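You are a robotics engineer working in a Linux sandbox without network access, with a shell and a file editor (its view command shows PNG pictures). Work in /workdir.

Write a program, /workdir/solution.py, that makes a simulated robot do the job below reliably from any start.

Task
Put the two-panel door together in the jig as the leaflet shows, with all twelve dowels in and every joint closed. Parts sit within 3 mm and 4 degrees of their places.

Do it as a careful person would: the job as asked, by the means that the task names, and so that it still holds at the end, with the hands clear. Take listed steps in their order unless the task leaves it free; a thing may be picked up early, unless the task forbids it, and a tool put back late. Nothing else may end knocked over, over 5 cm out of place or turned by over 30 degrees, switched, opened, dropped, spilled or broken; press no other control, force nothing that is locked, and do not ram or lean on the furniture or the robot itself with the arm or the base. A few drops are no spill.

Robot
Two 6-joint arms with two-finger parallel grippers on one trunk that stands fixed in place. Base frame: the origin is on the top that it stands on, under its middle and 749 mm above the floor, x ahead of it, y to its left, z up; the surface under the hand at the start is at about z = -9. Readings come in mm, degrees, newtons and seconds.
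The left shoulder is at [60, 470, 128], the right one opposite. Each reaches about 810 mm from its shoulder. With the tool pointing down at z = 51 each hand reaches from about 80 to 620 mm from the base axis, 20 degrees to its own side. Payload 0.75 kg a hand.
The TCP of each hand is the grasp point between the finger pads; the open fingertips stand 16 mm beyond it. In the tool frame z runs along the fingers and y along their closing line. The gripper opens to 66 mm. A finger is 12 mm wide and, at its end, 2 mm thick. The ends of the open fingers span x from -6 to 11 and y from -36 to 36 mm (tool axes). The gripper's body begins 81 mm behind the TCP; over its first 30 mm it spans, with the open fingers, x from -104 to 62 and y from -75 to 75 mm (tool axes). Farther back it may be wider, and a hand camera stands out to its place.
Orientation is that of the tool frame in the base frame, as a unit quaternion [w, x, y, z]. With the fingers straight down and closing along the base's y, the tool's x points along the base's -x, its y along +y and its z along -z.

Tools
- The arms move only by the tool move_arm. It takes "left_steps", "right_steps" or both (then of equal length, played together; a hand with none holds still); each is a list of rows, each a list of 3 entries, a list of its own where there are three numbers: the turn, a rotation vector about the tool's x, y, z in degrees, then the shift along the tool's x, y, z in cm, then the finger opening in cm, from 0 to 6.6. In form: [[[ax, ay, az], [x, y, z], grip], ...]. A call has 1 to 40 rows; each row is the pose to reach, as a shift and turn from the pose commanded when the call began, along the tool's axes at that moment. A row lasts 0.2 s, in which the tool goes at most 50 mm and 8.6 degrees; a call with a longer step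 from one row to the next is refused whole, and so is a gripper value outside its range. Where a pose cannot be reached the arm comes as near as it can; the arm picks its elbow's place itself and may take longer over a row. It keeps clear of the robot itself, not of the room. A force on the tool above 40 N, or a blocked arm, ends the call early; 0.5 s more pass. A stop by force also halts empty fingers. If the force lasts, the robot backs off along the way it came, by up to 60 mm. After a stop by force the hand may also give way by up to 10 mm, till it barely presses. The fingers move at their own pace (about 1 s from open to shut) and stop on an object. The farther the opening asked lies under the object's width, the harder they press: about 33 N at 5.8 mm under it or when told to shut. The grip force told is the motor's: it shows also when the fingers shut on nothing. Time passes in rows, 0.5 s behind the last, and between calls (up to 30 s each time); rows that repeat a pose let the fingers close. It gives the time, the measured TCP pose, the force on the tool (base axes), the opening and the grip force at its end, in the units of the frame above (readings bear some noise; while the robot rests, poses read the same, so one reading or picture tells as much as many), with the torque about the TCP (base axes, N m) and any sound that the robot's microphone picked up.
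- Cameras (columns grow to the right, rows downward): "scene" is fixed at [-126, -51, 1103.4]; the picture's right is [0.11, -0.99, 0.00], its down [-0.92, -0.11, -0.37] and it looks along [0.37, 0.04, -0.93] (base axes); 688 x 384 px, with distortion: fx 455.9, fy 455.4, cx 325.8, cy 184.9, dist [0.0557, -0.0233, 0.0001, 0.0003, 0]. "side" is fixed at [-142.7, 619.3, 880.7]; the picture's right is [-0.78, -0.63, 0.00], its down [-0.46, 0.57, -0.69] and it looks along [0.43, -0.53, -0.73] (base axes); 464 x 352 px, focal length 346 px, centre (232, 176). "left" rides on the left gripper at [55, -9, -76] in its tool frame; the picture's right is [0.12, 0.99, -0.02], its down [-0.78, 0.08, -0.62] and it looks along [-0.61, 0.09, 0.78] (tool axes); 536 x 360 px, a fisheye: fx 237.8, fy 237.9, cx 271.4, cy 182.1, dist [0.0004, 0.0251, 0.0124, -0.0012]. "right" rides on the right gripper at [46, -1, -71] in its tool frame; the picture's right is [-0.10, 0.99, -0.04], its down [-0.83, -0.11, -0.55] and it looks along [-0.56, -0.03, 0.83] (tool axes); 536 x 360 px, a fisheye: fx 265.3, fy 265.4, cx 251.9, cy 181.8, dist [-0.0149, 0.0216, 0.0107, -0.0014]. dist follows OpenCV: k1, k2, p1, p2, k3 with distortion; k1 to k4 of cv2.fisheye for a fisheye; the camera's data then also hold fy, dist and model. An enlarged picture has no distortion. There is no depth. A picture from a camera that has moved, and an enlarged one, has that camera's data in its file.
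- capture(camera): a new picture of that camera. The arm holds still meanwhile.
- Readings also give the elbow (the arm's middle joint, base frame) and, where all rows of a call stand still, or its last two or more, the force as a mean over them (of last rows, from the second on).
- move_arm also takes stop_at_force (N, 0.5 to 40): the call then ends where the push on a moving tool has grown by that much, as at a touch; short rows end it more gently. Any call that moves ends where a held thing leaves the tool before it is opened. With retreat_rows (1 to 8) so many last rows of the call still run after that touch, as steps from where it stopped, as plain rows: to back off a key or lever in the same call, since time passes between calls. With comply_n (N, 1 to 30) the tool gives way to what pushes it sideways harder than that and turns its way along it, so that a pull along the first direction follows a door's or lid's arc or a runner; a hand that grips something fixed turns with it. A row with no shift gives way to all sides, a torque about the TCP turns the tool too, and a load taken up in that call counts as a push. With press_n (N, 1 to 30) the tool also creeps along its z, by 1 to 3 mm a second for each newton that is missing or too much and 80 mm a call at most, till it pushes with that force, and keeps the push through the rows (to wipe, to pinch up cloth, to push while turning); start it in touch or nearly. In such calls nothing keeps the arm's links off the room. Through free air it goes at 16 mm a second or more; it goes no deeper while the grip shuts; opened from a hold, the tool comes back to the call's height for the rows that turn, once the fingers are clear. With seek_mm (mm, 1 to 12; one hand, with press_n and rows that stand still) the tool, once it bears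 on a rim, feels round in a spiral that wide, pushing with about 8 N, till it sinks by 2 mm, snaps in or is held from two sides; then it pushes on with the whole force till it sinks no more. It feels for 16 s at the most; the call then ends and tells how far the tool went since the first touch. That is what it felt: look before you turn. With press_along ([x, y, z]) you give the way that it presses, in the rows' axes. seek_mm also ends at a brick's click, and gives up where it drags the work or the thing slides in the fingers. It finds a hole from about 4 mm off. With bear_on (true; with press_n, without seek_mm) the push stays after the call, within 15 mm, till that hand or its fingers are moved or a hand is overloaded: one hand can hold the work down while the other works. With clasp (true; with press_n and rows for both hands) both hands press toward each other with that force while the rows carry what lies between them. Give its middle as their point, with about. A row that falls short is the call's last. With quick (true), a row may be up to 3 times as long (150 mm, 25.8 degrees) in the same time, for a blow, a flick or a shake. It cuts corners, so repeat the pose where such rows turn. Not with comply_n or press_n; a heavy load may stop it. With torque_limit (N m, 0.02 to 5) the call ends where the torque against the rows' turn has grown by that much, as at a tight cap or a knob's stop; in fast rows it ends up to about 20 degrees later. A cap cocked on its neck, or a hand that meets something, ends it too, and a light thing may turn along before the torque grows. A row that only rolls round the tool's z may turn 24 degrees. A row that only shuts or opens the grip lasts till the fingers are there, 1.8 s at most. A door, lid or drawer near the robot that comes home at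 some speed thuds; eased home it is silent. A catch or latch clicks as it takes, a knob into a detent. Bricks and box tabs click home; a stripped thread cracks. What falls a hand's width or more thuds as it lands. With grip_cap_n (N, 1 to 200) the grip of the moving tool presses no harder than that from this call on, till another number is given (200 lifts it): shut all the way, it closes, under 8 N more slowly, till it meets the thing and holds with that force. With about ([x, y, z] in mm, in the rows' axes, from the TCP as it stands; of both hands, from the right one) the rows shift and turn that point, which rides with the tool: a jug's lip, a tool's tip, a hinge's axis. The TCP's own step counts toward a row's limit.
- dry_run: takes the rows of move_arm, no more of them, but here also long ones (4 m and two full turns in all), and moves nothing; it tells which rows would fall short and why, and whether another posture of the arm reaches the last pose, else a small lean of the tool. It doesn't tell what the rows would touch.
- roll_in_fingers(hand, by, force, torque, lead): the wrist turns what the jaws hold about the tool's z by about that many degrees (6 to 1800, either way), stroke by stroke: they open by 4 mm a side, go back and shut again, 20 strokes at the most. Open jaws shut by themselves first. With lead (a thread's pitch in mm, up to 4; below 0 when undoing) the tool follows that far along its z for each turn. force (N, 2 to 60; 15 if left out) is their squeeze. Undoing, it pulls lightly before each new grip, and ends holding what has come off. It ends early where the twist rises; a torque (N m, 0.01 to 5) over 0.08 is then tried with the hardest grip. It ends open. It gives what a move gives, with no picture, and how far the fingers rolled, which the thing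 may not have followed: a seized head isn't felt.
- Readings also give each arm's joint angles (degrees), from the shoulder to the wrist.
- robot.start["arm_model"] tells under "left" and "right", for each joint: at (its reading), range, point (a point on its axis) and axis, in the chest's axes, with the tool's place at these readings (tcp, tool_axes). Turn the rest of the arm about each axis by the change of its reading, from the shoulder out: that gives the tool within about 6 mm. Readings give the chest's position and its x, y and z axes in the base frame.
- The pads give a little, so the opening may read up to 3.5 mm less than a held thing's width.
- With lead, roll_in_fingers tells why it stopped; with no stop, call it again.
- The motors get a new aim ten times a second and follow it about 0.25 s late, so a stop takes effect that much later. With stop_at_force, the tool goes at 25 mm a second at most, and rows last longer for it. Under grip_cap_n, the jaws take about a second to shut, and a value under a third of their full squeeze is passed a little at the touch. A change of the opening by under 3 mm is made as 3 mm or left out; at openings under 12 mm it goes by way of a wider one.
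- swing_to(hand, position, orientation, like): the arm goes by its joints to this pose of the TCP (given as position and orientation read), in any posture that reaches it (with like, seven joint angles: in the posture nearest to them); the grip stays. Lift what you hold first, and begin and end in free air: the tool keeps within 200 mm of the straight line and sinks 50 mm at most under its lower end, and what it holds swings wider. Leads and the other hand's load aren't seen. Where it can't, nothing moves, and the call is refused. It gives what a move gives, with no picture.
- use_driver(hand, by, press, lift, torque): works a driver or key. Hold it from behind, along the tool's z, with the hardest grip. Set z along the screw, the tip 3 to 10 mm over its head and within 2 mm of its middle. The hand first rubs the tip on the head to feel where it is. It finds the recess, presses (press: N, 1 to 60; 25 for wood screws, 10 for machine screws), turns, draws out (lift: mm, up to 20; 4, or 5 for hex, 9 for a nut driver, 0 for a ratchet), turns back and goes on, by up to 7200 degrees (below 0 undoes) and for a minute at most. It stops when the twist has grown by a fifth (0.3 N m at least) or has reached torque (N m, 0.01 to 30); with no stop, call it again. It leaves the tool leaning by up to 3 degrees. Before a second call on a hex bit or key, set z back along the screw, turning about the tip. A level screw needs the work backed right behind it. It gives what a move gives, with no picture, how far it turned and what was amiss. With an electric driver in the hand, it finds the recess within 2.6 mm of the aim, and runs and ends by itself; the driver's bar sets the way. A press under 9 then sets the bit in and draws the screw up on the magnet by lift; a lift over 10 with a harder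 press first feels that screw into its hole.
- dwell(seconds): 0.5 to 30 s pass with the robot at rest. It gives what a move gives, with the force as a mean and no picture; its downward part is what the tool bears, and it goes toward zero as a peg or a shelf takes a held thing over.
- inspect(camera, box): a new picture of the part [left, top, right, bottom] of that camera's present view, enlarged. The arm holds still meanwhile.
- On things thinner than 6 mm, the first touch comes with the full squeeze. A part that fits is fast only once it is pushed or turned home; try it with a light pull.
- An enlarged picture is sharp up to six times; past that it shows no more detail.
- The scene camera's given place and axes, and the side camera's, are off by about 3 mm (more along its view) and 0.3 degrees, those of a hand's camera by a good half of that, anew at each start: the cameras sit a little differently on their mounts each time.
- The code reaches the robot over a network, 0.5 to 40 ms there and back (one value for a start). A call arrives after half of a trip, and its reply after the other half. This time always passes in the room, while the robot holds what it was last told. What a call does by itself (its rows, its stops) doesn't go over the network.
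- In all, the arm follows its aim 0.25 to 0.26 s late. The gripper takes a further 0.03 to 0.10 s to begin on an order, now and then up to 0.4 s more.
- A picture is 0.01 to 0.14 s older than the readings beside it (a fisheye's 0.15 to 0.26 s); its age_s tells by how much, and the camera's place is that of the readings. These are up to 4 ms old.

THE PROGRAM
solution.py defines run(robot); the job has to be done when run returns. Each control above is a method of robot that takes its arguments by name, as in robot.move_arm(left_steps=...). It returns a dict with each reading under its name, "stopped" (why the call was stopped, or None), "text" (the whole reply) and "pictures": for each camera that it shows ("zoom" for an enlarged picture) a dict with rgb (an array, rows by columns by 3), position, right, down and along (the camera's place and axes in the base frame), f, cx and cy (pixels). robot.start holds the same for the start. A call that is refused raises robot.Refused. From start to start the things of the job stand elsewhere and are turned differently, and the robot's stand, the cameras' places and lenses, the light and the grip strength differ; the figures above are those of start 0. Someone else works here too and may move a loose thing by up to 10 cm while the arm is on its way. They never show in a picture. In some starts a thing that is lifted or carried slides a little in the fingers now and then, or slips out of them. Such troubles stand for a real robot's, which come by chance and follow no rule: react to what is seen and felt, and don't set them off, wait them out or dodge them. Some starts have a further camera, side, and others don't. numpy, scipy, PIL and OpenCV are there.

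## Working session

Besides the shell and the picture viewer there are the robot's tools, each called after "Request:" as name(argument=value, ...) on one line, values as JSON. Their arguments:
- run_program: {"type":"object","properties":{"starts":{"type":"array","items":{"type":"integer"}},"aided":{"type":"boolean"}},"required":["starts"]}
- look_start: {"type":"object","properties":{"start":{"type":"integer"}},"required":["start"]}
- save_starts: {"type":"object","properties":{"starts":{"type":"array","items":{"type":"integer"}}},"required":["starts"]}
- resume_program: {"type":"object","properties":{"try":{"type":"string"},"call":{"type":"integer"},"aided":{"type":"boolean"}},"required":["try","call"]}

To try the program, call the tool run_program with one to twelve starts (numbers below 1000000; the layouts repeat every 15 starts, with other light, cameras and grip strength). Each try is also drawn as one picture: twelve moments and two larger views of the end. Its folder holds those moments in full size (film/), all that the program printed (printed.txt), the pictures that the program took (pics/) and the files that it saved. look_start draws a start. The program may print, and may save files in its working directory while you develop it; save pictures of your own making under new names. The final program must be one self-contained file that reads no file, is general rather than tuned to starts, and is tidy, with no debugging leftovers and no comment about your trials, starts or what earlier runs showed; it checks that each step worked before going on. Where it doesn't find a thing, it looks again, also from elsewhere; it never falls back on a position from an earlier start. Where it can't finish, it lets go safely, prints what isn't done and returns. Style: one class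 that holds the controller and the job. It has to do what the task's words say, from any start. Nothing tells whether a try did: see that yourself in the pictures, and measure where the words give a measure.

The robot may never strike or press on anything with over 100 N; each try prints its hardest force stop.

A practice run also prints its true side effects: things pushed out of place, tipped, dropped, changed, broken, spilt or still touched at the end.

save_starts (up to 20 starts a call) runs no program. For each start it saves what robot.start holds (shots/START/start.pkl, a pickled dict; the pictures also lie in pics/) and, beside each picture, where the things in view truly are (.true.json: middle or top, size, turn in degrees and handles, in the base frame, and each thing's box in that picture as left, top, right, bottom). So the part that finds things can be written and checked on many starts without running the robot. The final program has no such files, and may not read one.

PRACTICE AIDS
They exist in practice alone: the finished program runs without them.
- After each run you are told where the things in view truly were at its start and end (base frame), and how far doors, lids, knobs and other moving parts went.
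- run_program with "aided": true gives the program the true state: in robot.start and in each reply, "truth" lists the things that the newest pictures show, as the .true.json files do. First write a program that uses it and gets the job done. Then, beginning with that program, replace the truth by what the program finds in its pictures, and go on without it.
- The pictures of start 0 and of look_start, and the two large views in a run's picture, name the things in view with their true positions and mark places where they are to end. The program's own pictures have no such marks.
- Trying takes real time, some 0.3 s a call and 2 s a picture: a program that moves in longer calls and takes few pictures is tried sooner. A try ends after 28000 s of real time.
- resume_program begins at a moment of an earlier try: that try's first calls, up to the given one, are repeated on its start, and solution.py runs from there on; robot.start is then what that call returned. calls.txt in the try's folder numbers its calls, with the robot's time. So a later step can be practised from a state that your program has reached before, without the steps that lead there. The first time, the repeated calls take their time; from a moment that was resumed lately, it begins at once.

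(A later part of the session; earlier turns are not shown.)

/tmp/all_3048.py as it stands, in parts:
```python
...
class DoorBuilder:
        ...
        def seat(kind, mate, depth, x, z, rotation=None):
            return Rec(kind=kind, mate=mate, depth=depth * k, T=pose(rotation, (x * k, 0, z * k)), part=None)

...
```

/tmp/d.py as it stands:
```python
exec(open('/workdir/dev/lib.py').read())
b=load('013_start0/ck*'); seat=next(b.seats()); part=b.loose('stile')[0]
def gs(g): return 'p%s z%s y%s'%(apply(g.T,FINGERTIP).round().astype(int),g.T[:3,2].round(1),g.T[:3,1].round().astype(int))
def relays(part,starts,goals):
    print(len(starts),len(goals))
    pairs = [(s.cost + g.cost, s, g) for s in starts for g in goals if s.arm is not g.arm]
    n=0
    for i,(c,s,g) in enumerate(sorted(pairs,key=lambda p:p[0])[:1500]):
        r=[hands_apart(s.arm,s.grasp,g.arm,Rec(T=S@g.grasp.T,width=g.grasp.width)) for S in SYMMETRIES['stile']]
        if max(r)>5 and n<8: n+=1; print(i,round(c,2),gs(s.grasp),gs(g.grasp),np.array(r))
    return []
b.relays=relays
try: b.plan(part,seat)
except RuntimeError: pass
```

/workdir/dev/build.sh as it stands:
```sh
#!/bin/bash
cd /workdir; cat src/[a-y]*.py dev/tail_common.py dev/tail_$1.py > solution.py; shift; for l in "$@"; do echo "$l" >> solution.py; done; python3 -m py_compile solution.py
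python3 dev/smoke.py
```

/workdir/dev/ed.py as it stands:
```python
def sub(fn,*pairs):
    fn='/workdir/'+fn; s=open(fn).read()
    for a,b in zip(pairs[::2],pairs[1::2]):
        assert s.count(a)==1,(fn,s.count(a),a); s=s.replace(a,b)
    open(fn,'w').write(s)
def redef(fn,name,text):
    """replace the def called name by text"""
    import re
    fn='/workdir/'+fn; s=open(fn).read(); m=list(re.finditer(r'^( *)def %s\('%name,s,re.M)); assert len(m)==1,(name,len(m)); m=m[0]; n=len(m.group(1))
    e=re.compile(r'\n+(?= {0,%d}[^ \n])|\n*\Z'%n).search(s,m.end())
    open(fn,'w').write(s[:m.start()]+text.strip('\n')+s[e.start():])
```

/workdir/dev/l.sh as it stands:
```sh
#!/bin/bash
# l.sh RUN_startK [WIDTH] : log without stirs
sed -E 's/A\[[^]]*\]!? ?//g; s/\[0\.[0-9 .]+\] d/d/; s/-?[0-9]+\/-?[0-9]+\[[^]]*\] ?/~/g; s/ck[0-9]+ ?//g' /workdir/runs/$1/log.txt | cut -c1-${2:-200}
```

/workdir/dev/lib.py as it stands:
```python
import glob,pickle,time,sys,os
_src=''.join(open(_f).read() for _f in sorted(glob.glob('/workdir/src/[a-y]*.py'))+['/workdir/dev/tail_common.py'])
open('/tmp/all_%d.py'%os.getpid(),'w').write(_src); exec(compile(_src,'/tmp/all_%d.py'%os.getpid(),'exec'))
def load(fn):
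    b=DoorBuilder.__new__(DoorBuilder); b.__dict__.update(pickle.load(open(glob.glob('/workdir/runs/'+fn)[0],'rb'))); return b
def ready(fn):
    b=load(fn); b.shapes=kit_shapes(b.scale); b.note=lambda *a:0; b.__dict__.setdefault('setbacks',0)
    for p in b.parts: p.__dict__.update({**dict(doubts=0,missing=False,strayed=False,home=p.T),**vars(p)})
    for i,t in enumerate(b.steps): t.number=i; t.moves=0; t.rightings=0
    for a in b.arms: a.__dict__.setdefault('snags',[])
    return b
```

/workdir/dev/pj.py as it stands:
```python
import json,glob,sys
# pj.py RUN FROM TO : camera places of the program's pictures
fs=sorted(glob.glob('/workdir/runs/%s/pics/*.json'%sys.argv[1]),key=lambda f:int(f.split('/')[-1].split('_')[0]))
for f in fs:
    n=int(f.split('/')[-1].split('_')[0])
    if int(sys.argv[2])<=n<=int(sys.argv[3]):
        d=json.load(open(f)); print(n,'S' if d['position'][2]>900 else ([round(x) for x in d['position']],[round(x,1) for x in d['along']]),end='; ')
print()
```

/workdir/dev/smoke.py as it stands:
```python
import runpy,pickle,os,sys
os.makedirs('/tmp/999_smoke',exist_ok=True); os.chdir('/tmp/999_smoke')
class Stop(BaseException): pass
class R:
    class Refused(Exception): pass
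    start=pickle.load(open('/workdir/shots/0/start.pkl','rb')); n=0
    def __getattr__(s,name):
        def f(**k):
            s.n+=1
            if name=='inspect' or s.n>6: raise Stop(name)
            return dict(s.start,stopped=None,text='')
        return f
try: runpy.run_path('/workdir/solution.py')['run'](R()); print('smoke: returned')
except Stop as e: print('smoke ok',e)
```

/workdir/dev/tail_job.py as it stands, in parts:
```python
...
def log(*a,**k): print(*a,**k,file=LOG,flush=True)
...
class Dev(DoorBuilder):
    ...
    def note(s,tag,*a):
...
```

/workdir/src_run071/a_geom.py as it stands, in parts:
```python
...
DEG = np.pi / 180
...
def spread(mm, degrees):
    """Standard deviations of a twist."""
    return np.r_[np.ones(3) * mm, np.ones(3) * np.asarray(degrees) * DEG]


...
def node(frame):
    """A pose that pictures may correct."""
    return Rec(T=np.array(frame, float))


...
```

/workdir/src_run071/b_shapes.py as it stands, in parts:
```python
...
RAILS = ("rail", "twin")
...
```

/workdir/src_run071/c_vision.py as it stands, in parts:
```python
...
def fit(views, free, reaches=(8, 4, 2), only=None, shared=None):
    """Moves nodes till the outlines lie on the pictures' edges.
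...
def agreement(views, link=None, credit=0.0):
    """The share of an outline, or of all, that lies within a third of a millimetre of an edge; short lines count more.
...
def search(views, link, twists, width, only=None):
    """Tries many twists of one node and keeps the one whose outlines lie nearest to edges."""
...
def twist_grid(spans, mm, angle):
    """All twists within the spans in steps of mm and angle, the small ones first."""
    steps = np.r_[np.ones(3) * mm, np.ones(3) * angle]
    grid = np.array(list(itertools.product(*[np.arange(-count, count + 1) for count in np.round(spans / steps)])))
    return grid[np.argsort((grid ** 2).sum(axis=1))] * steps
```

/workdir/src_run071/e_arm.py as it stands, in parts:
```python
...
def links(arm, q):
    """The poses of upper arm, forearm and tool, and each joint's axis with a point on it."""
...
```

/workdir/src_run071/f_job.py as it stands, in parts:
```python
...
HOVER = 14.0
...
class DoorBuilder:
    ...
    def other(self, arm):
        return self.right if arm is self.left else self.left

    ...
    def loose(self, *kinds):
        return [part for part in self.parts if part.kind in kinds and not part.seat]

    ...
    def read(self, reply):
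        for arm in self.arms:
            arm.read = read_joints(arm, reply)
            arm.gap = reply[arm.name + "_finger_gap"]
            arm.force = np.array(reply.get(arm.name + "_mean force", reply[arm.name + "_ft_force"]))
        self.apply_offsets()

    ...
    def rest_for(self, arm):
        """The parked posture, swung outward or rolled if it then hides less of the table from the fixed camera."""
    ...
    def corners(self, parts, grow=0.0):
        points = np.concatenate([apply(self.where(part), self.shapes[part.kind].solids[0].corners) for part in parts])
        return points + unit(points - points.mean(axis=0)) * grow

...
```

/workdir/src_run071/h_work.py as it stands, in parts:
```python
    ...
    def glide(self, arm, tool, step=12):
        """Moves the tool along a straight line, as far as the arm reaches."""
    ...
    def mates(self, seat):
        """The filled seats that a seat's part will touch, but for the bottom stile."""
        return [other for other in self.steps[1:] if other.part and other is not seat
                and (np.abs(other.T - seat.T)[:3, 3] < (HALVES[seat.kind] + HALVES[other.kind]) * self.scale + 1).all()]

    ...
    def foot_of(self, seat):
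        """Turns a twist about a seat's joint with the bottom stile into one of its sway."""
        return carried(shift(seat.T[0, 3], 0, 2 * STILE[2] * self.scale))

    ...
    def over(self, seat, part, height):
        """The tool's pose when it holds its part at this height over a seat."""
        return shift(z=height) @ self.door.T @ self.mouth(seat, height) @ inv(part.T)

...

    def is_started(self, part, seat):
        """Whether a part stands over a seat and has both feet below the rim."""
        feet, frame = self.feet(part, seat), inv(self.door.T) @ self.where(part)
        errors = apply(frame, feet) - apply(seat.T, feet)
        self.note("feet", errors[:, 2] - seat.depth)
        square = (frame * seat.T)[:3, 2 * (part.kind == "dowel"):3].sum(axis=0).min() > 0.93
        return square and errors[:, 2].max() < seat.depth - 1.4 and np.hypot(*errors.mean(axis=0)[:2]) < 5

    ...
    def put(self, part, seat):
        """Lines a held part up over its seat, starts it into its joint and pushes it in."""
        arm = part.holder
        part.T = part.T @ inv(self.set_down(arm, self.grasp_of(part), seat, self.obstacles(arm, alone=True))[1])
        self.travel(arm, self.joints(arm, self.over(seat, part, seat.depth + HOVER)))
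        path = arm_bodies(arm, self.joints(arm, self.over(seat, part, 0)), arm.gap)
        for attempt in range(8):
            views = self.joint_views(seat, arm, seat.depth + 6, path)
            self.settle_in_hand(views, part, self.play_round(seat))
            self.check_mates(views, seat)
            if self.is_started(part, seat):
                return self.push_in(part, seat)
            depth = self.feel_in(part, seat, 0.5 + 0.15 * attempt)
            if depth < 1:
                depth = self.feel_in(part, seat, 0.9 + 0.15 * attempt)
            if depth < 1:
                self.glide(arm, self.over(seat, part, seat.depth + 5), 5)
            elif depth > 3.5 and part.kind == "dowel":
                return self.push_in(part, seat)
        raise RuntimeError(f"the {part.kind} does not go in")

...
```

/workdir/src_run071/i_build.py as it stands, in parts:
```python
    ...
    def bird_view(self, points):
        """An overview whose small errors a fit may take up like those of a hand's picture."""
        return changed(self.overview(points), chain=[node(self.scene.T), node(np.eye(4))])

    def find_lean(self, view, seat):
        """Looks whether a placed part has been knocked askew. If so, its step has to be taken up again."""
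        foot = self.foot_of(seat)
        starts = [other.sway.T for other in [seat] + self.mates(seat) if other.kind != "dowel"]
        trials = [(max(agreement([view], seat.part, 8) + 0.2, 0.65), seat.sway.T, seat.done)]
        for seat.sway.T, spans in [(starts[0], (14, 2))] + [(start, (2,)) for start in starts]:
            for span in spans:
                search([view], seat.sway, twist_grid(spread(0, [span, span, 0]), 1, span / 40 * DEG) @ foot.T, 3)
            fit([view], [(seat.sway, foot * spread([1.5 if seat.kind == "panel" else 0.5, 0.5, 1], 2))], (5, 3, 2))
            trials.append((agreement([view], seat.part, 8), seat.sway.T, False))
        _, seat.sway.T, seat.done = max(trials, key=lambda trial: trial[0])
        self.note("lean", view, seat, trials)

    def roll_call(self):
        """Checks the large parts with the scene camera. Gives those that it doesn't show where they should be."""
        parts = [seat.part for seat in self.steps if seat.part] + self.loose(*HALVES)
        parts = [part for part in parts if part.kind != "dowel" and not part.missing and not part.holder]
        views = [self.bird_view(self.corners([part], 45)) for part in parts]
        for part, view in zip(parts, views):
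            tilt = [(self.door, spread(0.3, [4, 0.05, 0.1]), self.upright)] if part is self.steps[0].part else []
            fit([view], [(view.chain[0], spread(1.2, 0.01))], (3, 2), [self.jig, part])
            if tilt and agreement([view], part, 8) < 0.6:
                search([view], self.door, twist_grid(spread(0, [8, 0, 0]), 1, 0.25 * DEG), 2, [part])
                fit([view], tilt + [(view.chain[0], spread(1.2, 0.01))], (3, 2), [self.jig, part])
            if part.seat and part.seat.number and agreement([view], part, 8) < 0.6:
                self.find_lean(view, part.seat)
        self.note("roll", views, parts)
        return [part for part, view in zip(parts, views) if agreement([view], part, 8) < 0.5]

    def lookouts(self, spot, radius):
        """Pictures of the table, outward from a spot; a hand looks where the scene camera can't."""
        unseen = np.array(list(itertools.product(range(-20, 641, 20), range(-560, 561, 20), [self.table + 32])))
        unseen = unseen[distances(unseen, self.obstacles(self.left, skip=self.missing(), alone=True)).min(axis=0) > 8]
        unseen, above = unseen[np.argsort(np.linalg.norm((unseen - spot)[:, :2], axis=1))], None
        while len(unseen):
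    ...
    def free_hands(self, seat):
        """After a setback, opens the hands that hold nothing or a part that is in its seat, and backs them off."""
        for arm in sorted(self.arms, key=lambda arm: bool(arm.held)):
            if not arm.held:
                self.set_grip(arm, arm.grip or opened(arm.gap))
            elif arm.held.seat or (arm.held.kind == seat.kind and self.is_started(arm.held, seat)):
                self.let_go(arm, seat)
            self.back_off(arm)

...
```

```bash
cd /workdir && cat > /tmp/c4.py <<'E'
import re,sys,glob
rows=[]
for d in sorted(sum([glob.glob('/workdir/runs/%s_*'%r) for r in ('041','042','053','065','071')],[])):
    try: t=open(d+'/log.txt').read()
    except: continue
    st={}
    for blk in re.split(r'\n== ',t)[1:]:
        n=int(blk.split()[0])
        m=re.findall(r'stands \[\[([^\]]*)\]',blk)
        if n in (7,8,9) and m: st[n]=[float(x) for x in m[-1].split()]
        if n in (10,11) and 7 in st and (9 if n==10 else 8) in st:
            k=len(re.findall(r'\n#\d+ put ',blk))
            if len(st[7])<3 or not k: continue
            op=(st[9][0]-st[7][0]) if n==10 else (st[7][0]-st[8][0])
            rows.append((round(op,1),k,d.split('/')[-1][:3]+'_'+d.split('start')[-1],n))
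for r in sorted(rows): print('%.1f:%d'%r[:2]+('(%s,%d)'%r[2:] if r[1]>3 else ''),end=' ')
E
python3 /tmp/c4.py; dev/l.sh 071_start1012 200 | sed -n '/== 7/,/== 11/p'; ls runs/071_start1012/07[3-9]*put.jpg; python3 dev/m.py 900 2 runs/071_start1012/0739_put.jpg runs/071_start1012/0749_put.jpg runs/071_start1012/0771_put.jpg runs/071_start1012/0793_put.jpg; cat dev/m.py
```

```text
-1.3:3 -1.1:2 -0.9:2 -0.9:5(053_150,11) -0.8:2 -0.8:2 -0.8:2 -0.7:2 -0.7:2 -0.7:2 -0.6:2 -0.6:8(071_1012,11) -0.5:2 -0.5:3 -0.4:2 -0.4:3 -0.4:3 -0.3:2 -0.3:2 -0.3:2 -0.3:2 -0.3:2 -0.2:2 -0.2:2 -0.2:2 -0.2:2 -0.2:2 -0.2:2 -0.2:2 -0.1:2 0.0:2 0.1:2 0.1:2 0.1:2 0.1:3 0.1:3 0.2:2 0.3:2 0.3:2 0.3:2 0.4:2 0.5:2 0.5:2 0.5:3 0.5:3 0.5:4(065_173,10) 0.6:2 0.6:2 0.6:2 0.7:2 0.8:2 0.8:2 0.8:2 0.9:2 0.9:2 0.9:2 0.9:2 0.9:2 0.9:2 1.0:2 1.0:2 1.0:2 1.1:2 1.1:2 1.3:2 1.5:2 1.5:2 1.7:2 2.0:2 == 7 twin t=1481 
#486 last_look 0.97 d [-0.2 0.6 0.2 0.4 -0.1 -0.4] 
#499 hand_over 0.96 d [0.1 -2.2 -1.7 -0.9 0.1 0.4] 
#517 put 0.96 d [1 0.1 0.2 -0.1 -0.1 0.] m91 m91 feet [15.6 15.6] ~~~~
#530 put 0.96 d [-0.4 0 0.2 0.2 0.2 0.] m96 m94 feet [-3.6 -3.6] ~~~
#544 standing 0.94 d [-0.2 -0.5 0.7 0.1 -0.2 -0.2] stands [[-0.1 -0.2 0.6]] 
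== 8 rail t=1695 
#548 last_look 0.98 d [-0.3 0.6 -0.4 -0.1 0.1 0.4] 
#561 hand_over 0.99 d [0 -2.3 0.9 0.4 0.2 0.] 
#579 put 0.96 d [0.1 0.1 -0.7 0 0.2 -0.1] m93 m93 feet [13.2 12.7] ~~~~
#599 put 0.97 d [0.1 -0.2 0.2 -0.1 -0.1 -0.] m95 m89 feet [-3.8 -3.6] ~~~
#616 standing 0.93 d [-0.6 -0.1 0 0 -0.1 0.1] stands [[0.5 1.1 0.4]] 
== 9 rail t=2019 
#619 last_look 0.98 d [0.3 0.1 0 0.1 0 1.] 
#634 put 0.92 d [0.3 0.6 -0.1 0.4 0 0.] m95 m97 feet [14.8 14.6] ~~~
#645 put 0.90 d [-0.1 0 0.2 -0.1 -0.1 0.] m87 m96 feet [-3.5 -3.1] ~~
#656 standing 0.95 d [0.3 0.5 -0.6 -0.2 -0.2 -0.5] stands [[0.4 0.4 0.]] 
== 10 panel t=2160 
#659 last_look 0.97 d [-2.1 -0.4 -1.2 0.2 2.1 0.3] 
#671 hand_over 0.87 d [2.9 0 0.3 -0.1 -2.4 0.] 
#686 put 0.87 d [0.5 -0.1 1.1 0 0.2 -0.] m98 m96 feet [14.6 14.] ~~~
#696 put 0.95 d [-0.3 0 0 0 0.2 0.1] m98 m97 feet [-7.4 -6.4] ~~~
#710 standing 0.90 d [1.3 -0.5 -0.8 -0.1 0.1 0.2] stands [[1.4 0.5 -0.2]] m95 m98 
== 11 panel t=2334 
runs/071_start1012/0739_put.jpg
runs/071_start1012/0749_put.jpg
runs/071_start1012/0760_put.jpg
runs/071_start1012/0771_put.jpg
runs/071_start1012/0781_put.jpg
runs/071_start1012/0793_put.jpg
import cv2,numpy as np,glob,sys
# m.py SIZE NCOL files: cuts the files into square tiles and lays them out in /tmp/m.jpg
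S,N=int(sys.argv[1]),int(sys.argv[2]); t=[]
for f in sys.argv[3:]:
    im=cv2.imread(f); h,w=im.shape[:2]
    t+=[cv2.resize(im[:,i*h:(i+1)*h] if w%h==0 else im,(S,S),interpolation=cv2.INTER_AREA) for i in range(w//h if w%h==0 else 1)]
t+=[0*t[0]]*(-len(t)%N); cv2.imwrite('/tmp/m.jpg',np.vstack([np.hstack(t[i:i+N]) for i in range(0,len(t),N)]))
```

View /tmp/m.jpg

```text
read_image /tmp/m.jpg failed: ret.returncode=1, ret.stderr=b'convert: the picture is 1800x5400 pixels; each side may be at most 4096\n'
```

```bash
cd /workdir && python3 dev/m.py 420 3 runs/071_start1012/0739_put.jpg runs/071_start1012/0771_put.jpg runs/071_start1012/0793_put.jpg; sed -n '/== 11/,/== 12/p' runs/071_start1012/log.txt | grep -o 'feet.*'
```

```text
feet [18.5 17.] 0/4[0 0 3.8] 0/5[0 -0.3 0.1] 1/7[-2.8 0.1 -1.2] 1/5[-1.2 0 -2.5] 
feet [1.6 -5.4] 0/4[-1.2 0.5 5.] 0/7[0.4 0.3 -0.6] 1/0[-2 -1.1 -1.6] 1/7[-1.4 -0.3 -2.1] 
feet [0.9 -5.6] 0/4[0.5 0.9 5.3] 0/8[1.3 0 -0.3] 1/7[-1.2 0 -0.9] 1/4[-1.7 0.8 -2.1] 
feet [1 -3.7] 0/4[0.4 -0.4 3.8] 0/4[0.9 -1.2 -1.2] 1/5[0.5 -2 -1.6] 1/3[0.3 -1.4 -1.6] 
feet [-4.8 -0.1] 0/4[-0.4 0.4 4.] 0/4[-0.2 -0.2 -0.5] 1/5[-2.2 0.5 -2.2] 1/7[-2.2 -0.3 -1.7] 
feet [0.8 -2.6] 0/4[-1 -0.3 4.2] 0/4[1.3 0.8 -0.3] 1/4[0.5 -0.1 -0.8] 1/2[-0.2 -1 -1.4] 
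feet [-3.1 1.3] 0/1[0.2 0.4 4.8] 0/5[1.4 1.4 0.9] 0/4[0.9 -0.3 4.8] 0/0[1.3 1.6 -2.4] 1/1[-0.2 -0.6 -5.3] 
feet [-4.6 -6.4] 2/2[-0.2 0.3 3.3] 2/6[-0.2 0.2 1.] ck812 
```

View /tmp/m.jpg

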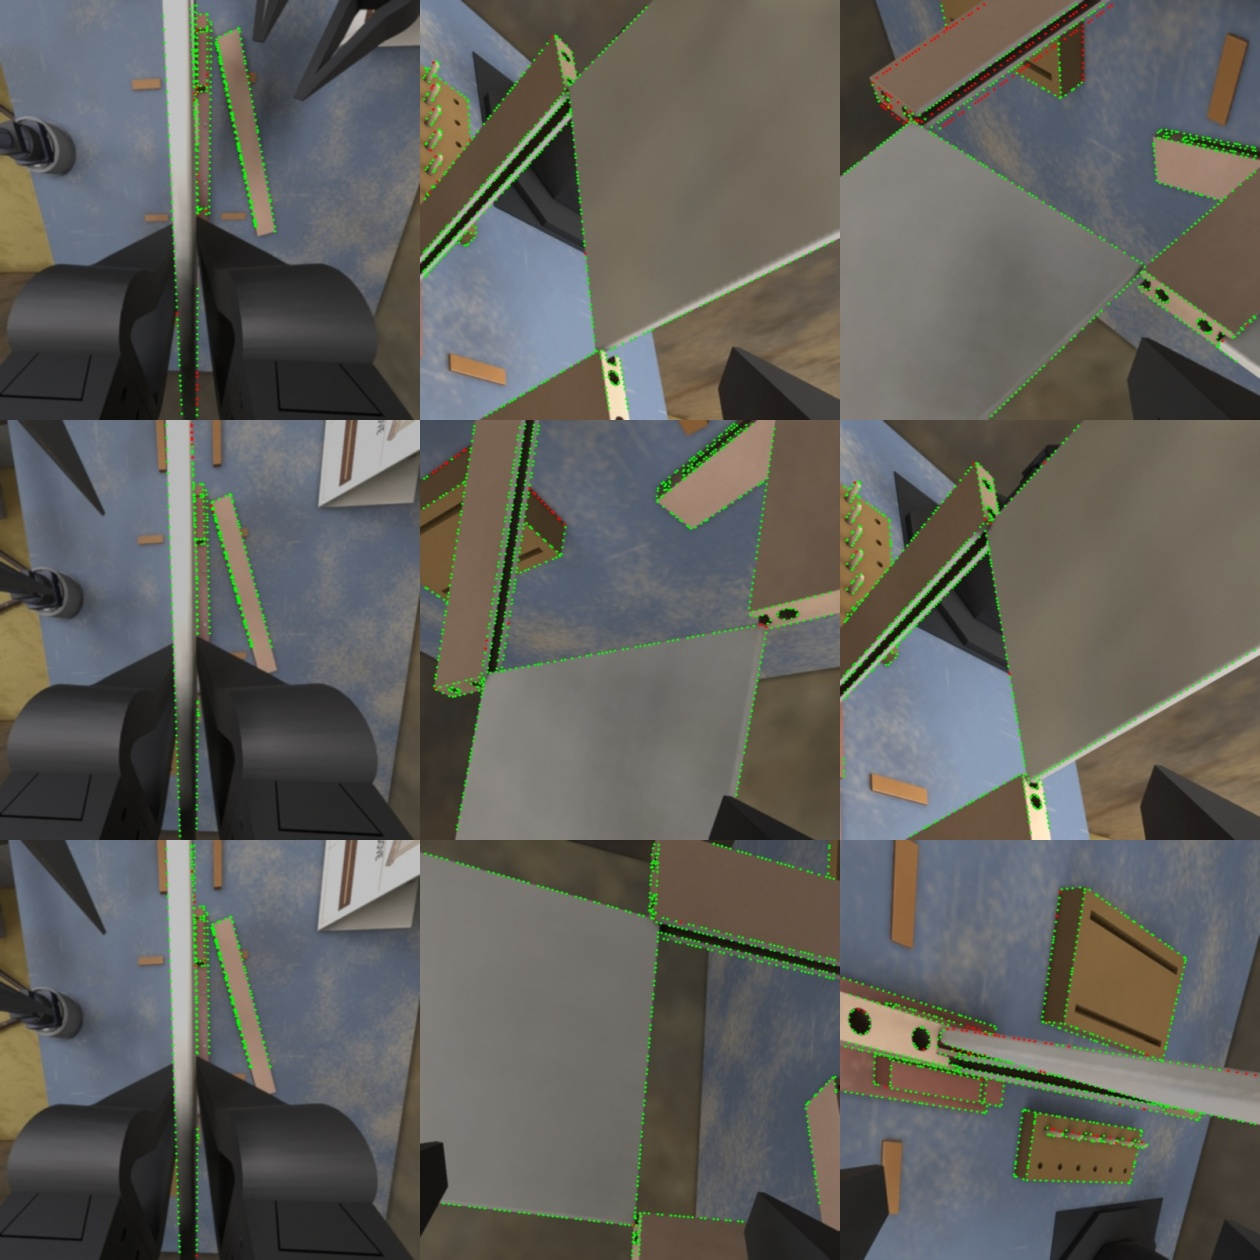

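```bash
cd /workdir && python3 - <<'E'
import sys; sys.path.insert(0,'dev')
from ed import *
redef('src/i_build.py','find_lean','''    def find_lean(self, view, seat):
        """Tells if a placed part is there at any lean. If it has been knocked askew, its step is taken up again."""
        foot, before = self.foot_of(seat), self.corners([seat.part])
        starts = [other.sway.T for other in [seat] + self.mates(seat) if other.kind != "dowel"]
        likeness = agreement([view], seat.part, 8)
        trials = [(max(likeness + 0.1, 0.55), starts[0], seat.done, likeness > 0.5)]
        for seat.sway.T, spans in [(starts[0], (14, 2))] + [(start, (2,)) for start in starts]:
            for span in spans:
                search([view], seat.sway, twist_grid(spread(0, [span, span, 0]), 1, span / 40 * DEG) @ foot.T, 3)
            fit([view], [(seat.sway, foot * spread([1.5 if seat.kind == "panel" else 0.5, 0.5, 1], 2))], (5, 3, 2))
            likeness, askew = agreement([view], seat.part, 8), np.abs(self.corners([seat.part]) - before).max() > 3
            trials.append((likeness - 0.1, seat.sway.T, False, True) if askew else (likeness, *trials[0][1:3], True))
        _, seat.sway.T, seat.done, there = max(trials, key=lambda trial: trial[0])
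        self.note("lean", view, seat, trials)
        return there
''')
redef('src/i_build.py','roll_call','''    def roll_call(self):
        """Checks the large parts with the scene camera. Gives those that it doesn't show where they should be.

        Once the door is closed, its stiles stand for all of it.
        """
        kinds = ("stile",) if self.steps[-1].done else ("stile", "panel", *RAILS)
        parts = [seat.part for seat in self.steps if seat.part and seat.kind in kinds] + self.loose(*kinds)
        parts, absent = [part for part in parts if not part.missing and not part.holder], []
        views = [self.bird_view(self.corners([part], 45)) for part in parts]
        for part, view in zip(parts, views):
            tilt = [(self.door, spread(0.3, [4, 0.05, 0.1]), self.upright)] if part is self.steps[0].part else []
            fit([view], [(view.chain[0], spread(1.2, 0.01))], (3, 2), [self.jig, part])
            if tilt and agreement([view], part, 8) < 0.6:
                search([view], self.door, twist_grid(spread(0, [8, 0, 0]), 1, 0.25 * DEG), 2, [part])
                fit([view], tilt + [(view.chain[0], spread(1.2, 0.01))], (3, 2), [self.jig, part])
            may_lean = part.seat and part.seat.number and agreement([view], part, 8) < 0.6
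            if not (self.find_lean(view, part.seat) if may_lean else agreement([view], part, 8) > 0.5):
                absent.append(part)
        self.note("roll", views, parts)
        return absent
''')
sub('src/h_work.py','''    def is_started(self, part, seat):
        """Whether a part stands over a seat and has both feet below the rim."""''','''    def is_started(self, part, seat, least=1.4):
        """Whether a part stands over a seat and has both feet at least so far below the rim."""''','seat.depth - 1.4 and','seat.depth - least and',
'''        raise RuntimeError(f"the {part.kind} does not go in")''','''        self.glide(arm, self.over(seat, part, seat.depth + HOVER), 5)
        raise RuntimeError(f"the {part.kind} does not go in")''')
sub('src/i_build.py','self.is_started(arm.held, seat)):','self.is_started(arm.held, seat, seat.depth / 12)):')
E
dev/final.sh; sed -n 126,324p src/f_job.py
```

```text
unused in obstacles {'group'}
never read set() undefined set()
attrs never read set()
long [] classes 1
blank runs [] over120 0
2642 solution.py
30fc187813a32afbbff7ab40b6b46dad  solution.py
        like = np.insert(aim * arm.signs / DEG, 2, 0).tolist()
        quaternion = np.roll(Rotation.from_matrix(tool[:3, :3]).as_quat(), 1).tolist()
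        try:
            self.read(self.robot.swing_to(hand=arm.name, position=tool[:3, 3].tolist(), like=like,
                                          orientation=quaternion))
        except self.robot.Refused:
            return
        arm.aim, arm.wear = aim, 0

    @staticmethod
    def aims(arm, path, forces=0.0):
        """What to ask of the soft joints so that they follow a path against weight and friction and exert forces."""
        out, before = [], arm.q
        point, weight = (arm.held.T[:3, 3], WEIGHTS[arm.held.kind]) if arm.held else (FINGERTIP, 0.0)
        for q, after, force in zip(path, list(path[1:]) + [path[-1]], np.zeros((len(path), 3)) + forces):
            chain = links(arm, q)
            droop = sag(chain) - (force + weight * EZ) @ jacobian(chain, apply(chain.tool, point))[:3] / STIFFNESS
            arm.heading = np.clip(arm.heading + (q - before) / (0.06 * DEG), -1, 1)
            out.append(q - arm.offsets - droop + arm.bias + arm.heading * DEAD_BAND + EXTRA_LAG * (after - q) / 0.2)
            before = q
        return out

    def play(self, arm, aims, **options):
        """Sends joint aims as rows. Gives the reason if the robot stopped them early."""
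        rows = [arm.aim]
        for aim in aims:
            step = twist_between(links(arm, rows[-1]).tool, links(arm, aim).tool) / spread(42, 7.8)
            rows += list(np.linspace(rows[-1], aim, int(np.linalg.norm(step.reshape(2, 3), axis=1).max()) + 2)[1:])
        for first in range(1, len(rows), 40):
            batch = rows[first:first + 40]
            twists = [twist_between(links(arm, arm.aim).tool, links(arm, aim).tool) for aim in batch]
            steps = [[(twist[3:] / DEG).tolist(), (twist[:3] / 10).tolist(), arm.grip / 10] for twist in twists]
            reply = self.robot.move_arm(**{arm.name + "_steps": steps}, **options)
            self.read(reply)
            arm.aim, arm.wear = batch[-1], arm.wear + 1
            stopped = reply["stopped"] or ("out of reach" if "out of reach" in reply["text"] else None)
            if stopped:
                self.lose_aims()
            self.check_grips()
            if stopped:
                return stopped
        return None

    @staticmethod
    def is_gripping(arm, grasp):
        return max(grasp.width - 4, 1.5) < arm.gap < grasp.width + 3

    def check_grips(self):
        for arm in self.arms:
            if arm.held and not self.is_gripping(arm, arm.grasp):
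                part = arm.held
                self.mislay(part)
                raise RuntimeError(f"the {part.kind} has slipped out of the {arm.name} hand")

    def follow(self, arm, path, step):
        rows = paced(arm, path, step)
        stopped = self.play(arm, self.aims(arm, rows + rows[-1:]))
        if stopped:
            arm.snags += [arm.q, path[-1]]
            raise RuntimeError(f"the {arm.name} arm was stopped: {stopped}")

    @staticmethod
    def learn(arm, goal):
        """Averages how far an arm strays from its goals hereabouts; it must stand in free air."""
        arm.bias = arm.bias + max(1 / (arm.samples + 1.5), 0.25) * np.clip(goal - arm.q, -DEG, DEG)
        arm.samples += 1

    def go(self, arm, goal, margins):
        """Takes an arm to these joint angles round all that is known, slowly where room is short. Tells if it could."""
        boxes, load = self.obstacles(arm, wary=True), self.load_of(arm)

        def rooms(q):
            return clearances(arm, q, arm.gap, boxes, load)

        for wanted in margins:
            path = find_path(arm.q, goal, rooms, self.rng, wanted)
            if path:
                arm.bias, arm.samples = np.zeros(6), 0
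                self.follow(arm, path, lambda q: np.clip(0.9 * rooms(q).min(), 10, 26 if arm.held else 36))
                if arm.wear > 40 and rooms(arm.q).min() > 15:
                    self.anchor(arm, arm.aim)
                self.learn(arm, goal)
                return True
        return False

    def make_way(self, arm, q, margin):
        """Parks the other arm if it is idle and within the margin of where this one is going."""
        partner = self.other(arm)
        boxes = boxed(arm_bodies(partner, partner.q, partner.gap))
        if not partner.held and clearance(arm, q, arm.gap, boxes, self.load_of(arm)) < margin:
            self.park(partner)

    def travel(self, arm, goal):
        """Takes an arm to these joint angles; the other arm gives way if it must."""
        if reach_of(arm.q, goal) < 4:
            return
        arm.base = arm.footing
        self.apply_offsets()
        self.make_way(arm, goal, 30)
        if self.go(arm, goal, (20,)):
            return
        self.make_way(arm, goal, np.inf)
        if not self.go(arm, goal, (20, 13)):
            self.park(arm)
            if not self.go(arm, goal, (20, 13, 8)):
                raise RuntimeError(f"the {arm.name} arm has no free way")

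    @staticmethod
    def mirrored(arm, degrees):
        return np.array(degrees) * DEG * arm.signs

    def rest_for(self, arm):
        """The parked posture, swung outward or rolled if it then hides less of the table from the fixed camera."""
        table, options = np.array(list(itertools.product(range(150, 481, 30), range(-480, 511, 30), [10]))), []
        for swing, roll in itertools.product(range(0, 49, 12), (0, 90, -90)):
            q = self.mirrored(arm, np.add(PARKED, (-swing, 0, 0, 0, 0, roll)))
            bodies = [(shape, [node(frame)]) for shape, frame in arm_bodies(arm, q, WIDE_OPEN)]
            if swing == roll == 0 or clearance(arm, q, WIDE_OPEN, boxed(self.room)) > 25:
                options.append((blocked(self.overhead["position"], table, bodies).sum() + (swing + abs(roll)) / 30, q))
        return min(options, key=lambda option: option[0])[1]

    def park(self, arm):
        goal = self.rest_for(arm)
        if reach_of(arm.q, goal) > 30 and not self.go(arm, goal, (20, 13, 8)):
            raise RuntimeError(f"the {arm.name} arm has no free way back")

    # ------------------------------------------------------------ looking

    def zoom(self, lens, pixels, least):
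        middle = (pixels.min(axis=0) + pixels.max(axis=0)) / 2
        half = np.maximum(pixels.max(axis=0) - middle, least / 2)
        middle = np.clip(middle, 10, lens["size"] - 10)
        box = np.r_[np.maximum(middle - half, 0), np.minimum(middle + half, lens["size"])]
        return self.robot.inspect(camera=lens["name"], box=[int(edge) for edge in box])["pictures"]["zoom"]

    def staged(self, view):
        view.things = [(self.shapes[part.kind], self.chain_of(part, view.tools))
                       for part in self.parts if not part.missing]
        return view

    def view_of(self, picture, chain, owner=None):
        screens = []
        for arm in self.arms:
            hand = hand_of(arm, arm.gap)
            screens.append((hand.fingers if arm is owner else hand, [arm.tool]))
            screens += [(shape, [node(frame)]) for shape, frame in arm_bodies(arm, arm.q, arm.gap)[:2]]
        view = make_view(picture, chain, [], screens)
        view.arm, view.tools = owner, {arm.name: arm.tool for arm in self.arms}
        return self.staged(view)

    def overview(self, points):
        """An enlarged picture of these points from the scene camera."""
        local = apply(inv(self.scene.T), points)
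        pixels = local[:, :2] / local[:, 2:] * self.overhead["f"] + [self.overhead["cx"], self.overhead["cy"]]
        return self.view_of(self.zoom(self.overhead, pixels, 64), [self.scene])

    def look(self, arm, points, least=150):
        """An enlarged picture of these points from a hand's camera."""
        local = apply(inv(arm.tool.T @ arm.camera), points)
        angles = np.arctan2(np.linalg.norm(local[:, :2], axis=1), local[:, 2])[:, None]
        pixels = unit(local[:, :2]) * angles * arm.lens["f"] + [arm.lens["cx"], arm.lens["cy"]]
        picture = self.zoom(arm.lens, pixels, least)
        lens = inv(links(arm.nominal, arm.read).tool) @ camera_pose(picture)
        mount = twisted(inv(arm.tool.T) @ links(arm, arm.q).tool, arm.mount)
        view = self.view_of(picture, [arm.tool, node(mount @ lens)], arm)
        view.read, view.lens = arm.read, lens
        return view

    def look_ahead(self, arm):
        ahead = [(x, y, 100) for x in (-5, -110) for y in (-95, 95)]
        return self.look(arm, apply(arm.tool.T, arm.camera[:3, 3] + ahead))

    def viewpoint(self, arm, points, ways, ranges, extra=()):
        """The best joint angles from which a free hand sees the points, or None.

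        ways lists (direction toward the camera, cost); the hand keeps off the extra bodies.
        """
        middle, options = points.mean(axis=0), []
        for (way, cost), (rank, distance) in itertools.product(ways, enumerate(ranges)):
            level = unit(np.cross(way, EZ))
            for roll in np.arange(8) * np.pi / 4:
                axes = np.c_[np.cross(level, -way), level, -way] @ rz(roll) @ ry(13 * DEG)
                q = joints_for(arm, pose(axes, middle + way * distance - axes @ arm.camera[:3, 3]))
                if q is not None:
                    effort = cost + 0.4 * rank + strain(arm, q) + reach_of(arm.q, q) / 1500
                    options.append((effort + self.rng.uniform(0, 0.1), q))
        partner = arm_bodies(self.other(arm), self.other(arm).q, self.other(arm).gap)
        boxes = self.obstacles(arm, extra=extra, wary=True)
        bodies = [(self.shapes[part.kind], self.where(part)) for part in self.parts if not part.missing]
        bodies = [(shape, [node(frame)]) for shape, frame in bodies + partner]
        best = (np.inf, None)
        for cost, q in sorted(options, key=lambda option: option[0]):
            if cost > best[0]:
                break
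            if clearance(arm, q, arm.gap, boxes) > 16:
                cost += 3 * blocked(apply(links(arm, q).tool, arm.camera[:3, 3]), points, bodies).mean()
                best = min(best, (cost, q), key=lambda option: option[0])
        return best[1]
```

```bash
cd /workdir; grep -n "lean[0-9]" runs/0[567]*/log.txt | grep -o "runs/[^/]*\|lean[0-9]* [0-9 ]*\[[^]]*\]" | tr '\n' ' ' | sed 's/runs\//\n/g' | cut -c1-150 | head -40; ls runs/071_start119/pics | tail -4; cat runs/071_start119/pics/1618_zoom.json
```

```text
050_start121 
050_start121 
050_start121 
050_start121 
050_start121 
050_start121 
050_start121 
051_start121 lean7 65 82 28 32 30 [-7.4 0.1 -0.4] lean8 65 85 32 30 [-7.2 0.1 -0.] lean10 67 91 45 91 43 [-7.7 0.8 -0.4] lean11 65 91 39 92 97 [-7.1 -
051_start121 lean9 65 97 55 97 [-7.2 -0.2 -0.9] 
051_start121 lean8 65 90 53 62 [-4.2 0.2 0.] lean11 65 96 89 97 96 [-5.1 2.1 -0.4] 
051_start121 lean8 65 84 52 42 [-0.4 0.2 -0.] lean9 65 93 42 38 [-0.2 -0.1 -1.1] lean10 65 97 49 94 88 [-0.4 0.9 -0.7] lean11 65 85 63 97 97 [0 -0.4 0
051_start121 lean7 72 97 96 96 97 97 [3.2 -1.5 -0.3] 
065_start167 lean7 71 99 99 [0.4 -0.1 0.2] 
065_start169 lean7 65 90 46 48 [-5.2 0.1 0.3] lean8 65 98 98 [-2.1 -0.1 -0.4] lean9 65 86 71 66 [-5 -0.1 -1.] lean10 66 96 80 96 96 [-5 0.2 0.] 
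065_start170 lean9 74 97 98 [-0.1 -0.2 0.] 
065_start170 lean9 79 95 95 [-0.2 -0.3 -0.2] 
065_start170 lean9 65 97 97 92 [-0.3 -0.5 -2.] lean10 79 92 92 81 83 [0.1 0.1 0.5] 
065_start172 lean7 65 73 43 43 [-4.5 0.5 0.3] lean8 65 49 38 [0 0 0.] lean9 65 73 67 66 [-4.2 -0.3 -1.6] lean10 73 97 57 97 97 [-3.4 1.5 -0.8] 
065_start172 lean8 65 50 36 [0 0 0.] 
065_start172 lean7 65 92 91 71 [-2.9 -0.1 -0.1] lean9 65 97 96 92 [-2.9 -0.3 0.3] 
065_start173 lean8 78 93 93 [0.3 -0.1 0.3] 
065_start173 lean8 65 86 85 86 [0.3 0.3 -0.1] 
065_start173 lean7 72 83 86 89 85 [-1 0.3 -0.8] 
065_start174 lean7 65 16 44 [0 0 0.] 
071_start1006 lean9 79 93 93 95 [-0.4 -0.1 -1.] lean10 72 74 97 85 85 [-0.6 0.4 0.1] 
071_start119 lean8 74 75 74 88 87 [0.6 -0.4 -0.4] lean9 78 83 87 83 92 [0.4 0.1 -0.7] 
071_start119 lean8 65 76 80 82 81 [0.1 0.1 -0.1] lean9 65 93 88 82 83 [3.8 2.3 0.9] 
071_start119 lean8 65 78 77 87 93 [-0.1 0.2 -0.1] lean18 65 96 96 97 96 96 97 97 [0.1 0.2 -0.] 
993_zoom.json
993_zoom.png
998_zoom.json
998_zoom.pngcat: runs/071_start119/pics/1618_zoom.json: No such file or directory
```

```bash
cd /workdir && cat > dev/rolltest.py <<'E'
exec(open('/workdir/dev/lib.py').read()); import json,re
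class Fake:
    def __init__(s,run,ns): s.run,s.ns=run,ns
    def inspect(s,camera,box):
        n=s.ns.pop(0); f='/workdir/runs/%s/pics/%03d_zoom'%(s.run,n); d=json.load(open(f+'.json')); d['rgb']=cv2.imread(f+'.png')[...,::-1]
        return dict(pictures=dict(zoom=d))
def test(run,ck,ns,open_=False):
    b=ready('%s/ck_%d.pkl'%(run,ck)); b.robot=Fake(run,ns)
    for a in b.arms: a.q=b.rest_for(a); a.tool=node(links(a,a.q).tool)
    def note(tag,*a):
        if tag=='lean': print('lean',a[1].number,[int(t[0]*100) for t in a[2]],a[1].done,end='; ')
        if tag=='roll': print([int(agreement([v],p,8)*100) for v,p in zip(*a)],end=' ')
    b.note=note; b.steps[-1].done=not open_
    print([p.kind for p in b.roll_call()],[s.number for s in b.steps if not s.done])
for ck,n in ((1519,1530),(1544,1554),(1573,1583),(1610,1618)):
    ns=list(range(n-7,n)); test('071_start119',ck,ns[:],True); test('071_start119',ck,[ns[0],ns[-1]])
E
python3 dev/rolltest.py
```

```text
Traceback (most recent call last):
  File "/workdir/dev/rolltest.py", line 16, in <module>
    ns=list(range(n-7,n)); test('071_start119',ck,ns[:],True); test('071_start119',ck,[ns[0],ns[-1]])
                           ~~~~^^^^^^^^^^^^^^^^^^^^^^^^^^^^^^
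  File "/workdir/dev/rolltest.py", line 14, in test
    print([p.kind for p in b.roll_call()],[s.number for s in b.steps if not s.done])
                           ~~~~~~~~~~~^^
  File "/tmp/all_27372.py", line 2269, in roll_call
    views = [self.bird_view(self.corners([part], 45)) for part in parts]
             ~~~~~~~~~~~~~~^^^^^^^^^^^^^^^^^^^^^^^^^^
  File "/tmp/all_27372.py", line 2243, in bird_view
    return changed(self.overview(points), chain=[node(self.scene.T), node(np.eye(4))])
                   ~~~~~~~~~~~~~^^^^^^^^
  File "/tmp/all_27372.py", line 1311, in overview
    return self.view_of(self.zoom(self.overhead, pixels, 64), [self.scene])
                        ~~~~~~~~~^^^^^^^^^^^^^^^^^^^^^^^^^^^
  File "/tmp/all_27372.py", line 1290, in zoom
    return self.robot.inspect(camera=lens["name"], box=[int(edge) for edge in box])["pictures"]["zoom"]
           ~~~~~~~~~~~~~~~~~~^^^^^^^^^^^^^^^^^^^^^^^^^^^^^^^^^^^^^^^^^^^^^^^^^^^^^^
  File "/workdir/dev/rolltest.py", line 5, in inspect
    n=s.ns.pop(0); f='/workdir/runs/%s/pics/%03d_zoom'%(s.run,n); d=json.load(open(f+'.json')); d['rgb']=cv2.imread(f+'.png')[...,::-1]
                                                                              ~~~~^^^^^^^^^^^
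FileNotFoundError: [Errno 2] No such file or directory: '/workdir/runs/071_start119/pics/1523_zoom.json'
```

```bash
cd /workdir && ls runs/071_start119/pics | grep png | sort -n | tail -45 | tr '\n' ' ' | sed 's/_zoom.png//g'; ls runs/071_start119/*roll*; tail -3 runs/071_start119/calls.txt
```

```text
1606 1607 1608 1609 1612 1616 1617 1620 1622 1626 1627 1628 1629 1630 1631 1632 1633 1636 1641 1642 1648 1651 1655 1656 1657 1658 1659 1660 1661 1662 1665 1672 1673 1677 1681 1684 1686 1689 1691 1692 1693 1694 1695 1696 1697 runs/071_start119/1530_roll.jpg
runs/071_start119/1554_roll.jpg
runs/071_start119/1583_roll.jpg
runs/071_start119/1618_roll.jpg
1616 5401.7 s inspect
1617 5401.8 s inspect
1618 5401.8 s inspect
```

```bash
cd /workdir && sed -i 's/^for ck,n in .*/for ck,n in ((1519,1610),(1544,1633),(1573,1662),(1610,1698)):/' dev/rolltest.py && python3 dev/rolltest.py
```

```text
lean 18 [67, 58, 55, 53, 56, 51, 46, 46] False; [81, 94, 94, 63, 94, 94, 57] [] [18]
lean 18 [67, 58, 55, 53, 56, 51, 46, 46] True; [81, 57] [] []
lean 8 [55, 66, 80, 82, 81] True; lean 9 [55, 83, 88, 82, 83] True; [88, 69, 41, 44, 94, 94, 96] [] [18]
[88, 96] [] []
lean 8 [55, 78, 77, 87, 93] True; lean 18 [55, 96, 97, 97, 97, 96, 97, 97] False; [87, 64, 37, 69, 94, 94, 34] [] [18]
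lean 18 [55, 96, 97, 97, 97, 96, 97, 97] True; [87, 34] [] []
[89, 87, 80, 65, 94, 94, 96] [] [18]
[89, 96] [] []
```

```bash
cd /workdir && python3 dev/pj.py 071_start119 1595 1612; sed -i 's/(1519,1610)/(1519,1609)/' dev/rolltest.py && python3 dev/rolltest.py | head -2
```

```text
1597 ([160, -62, 292], [0.9, -0.5, -0.0]); 1602 S; 1603 S; 1604 S; 1605 S; 1606 S; 1607 S; 1608 S; 1609 ([164, -450, 454], [0.9, 0.1, -0.5]); 1612 ([242, -79, 109], [0.3, -0.9, -0.2]); 
lean 8 [64, 65, 74, 88, 87] True; lean 9 [68, 73, 87, 83, 92] True; [87, 70, 54, 58, 94, 94, 94] [] [18]
[87, 94] [] []
```

```bash
cd /workdir; dev/build.sh job
```

```text
smoke ok inspect
```

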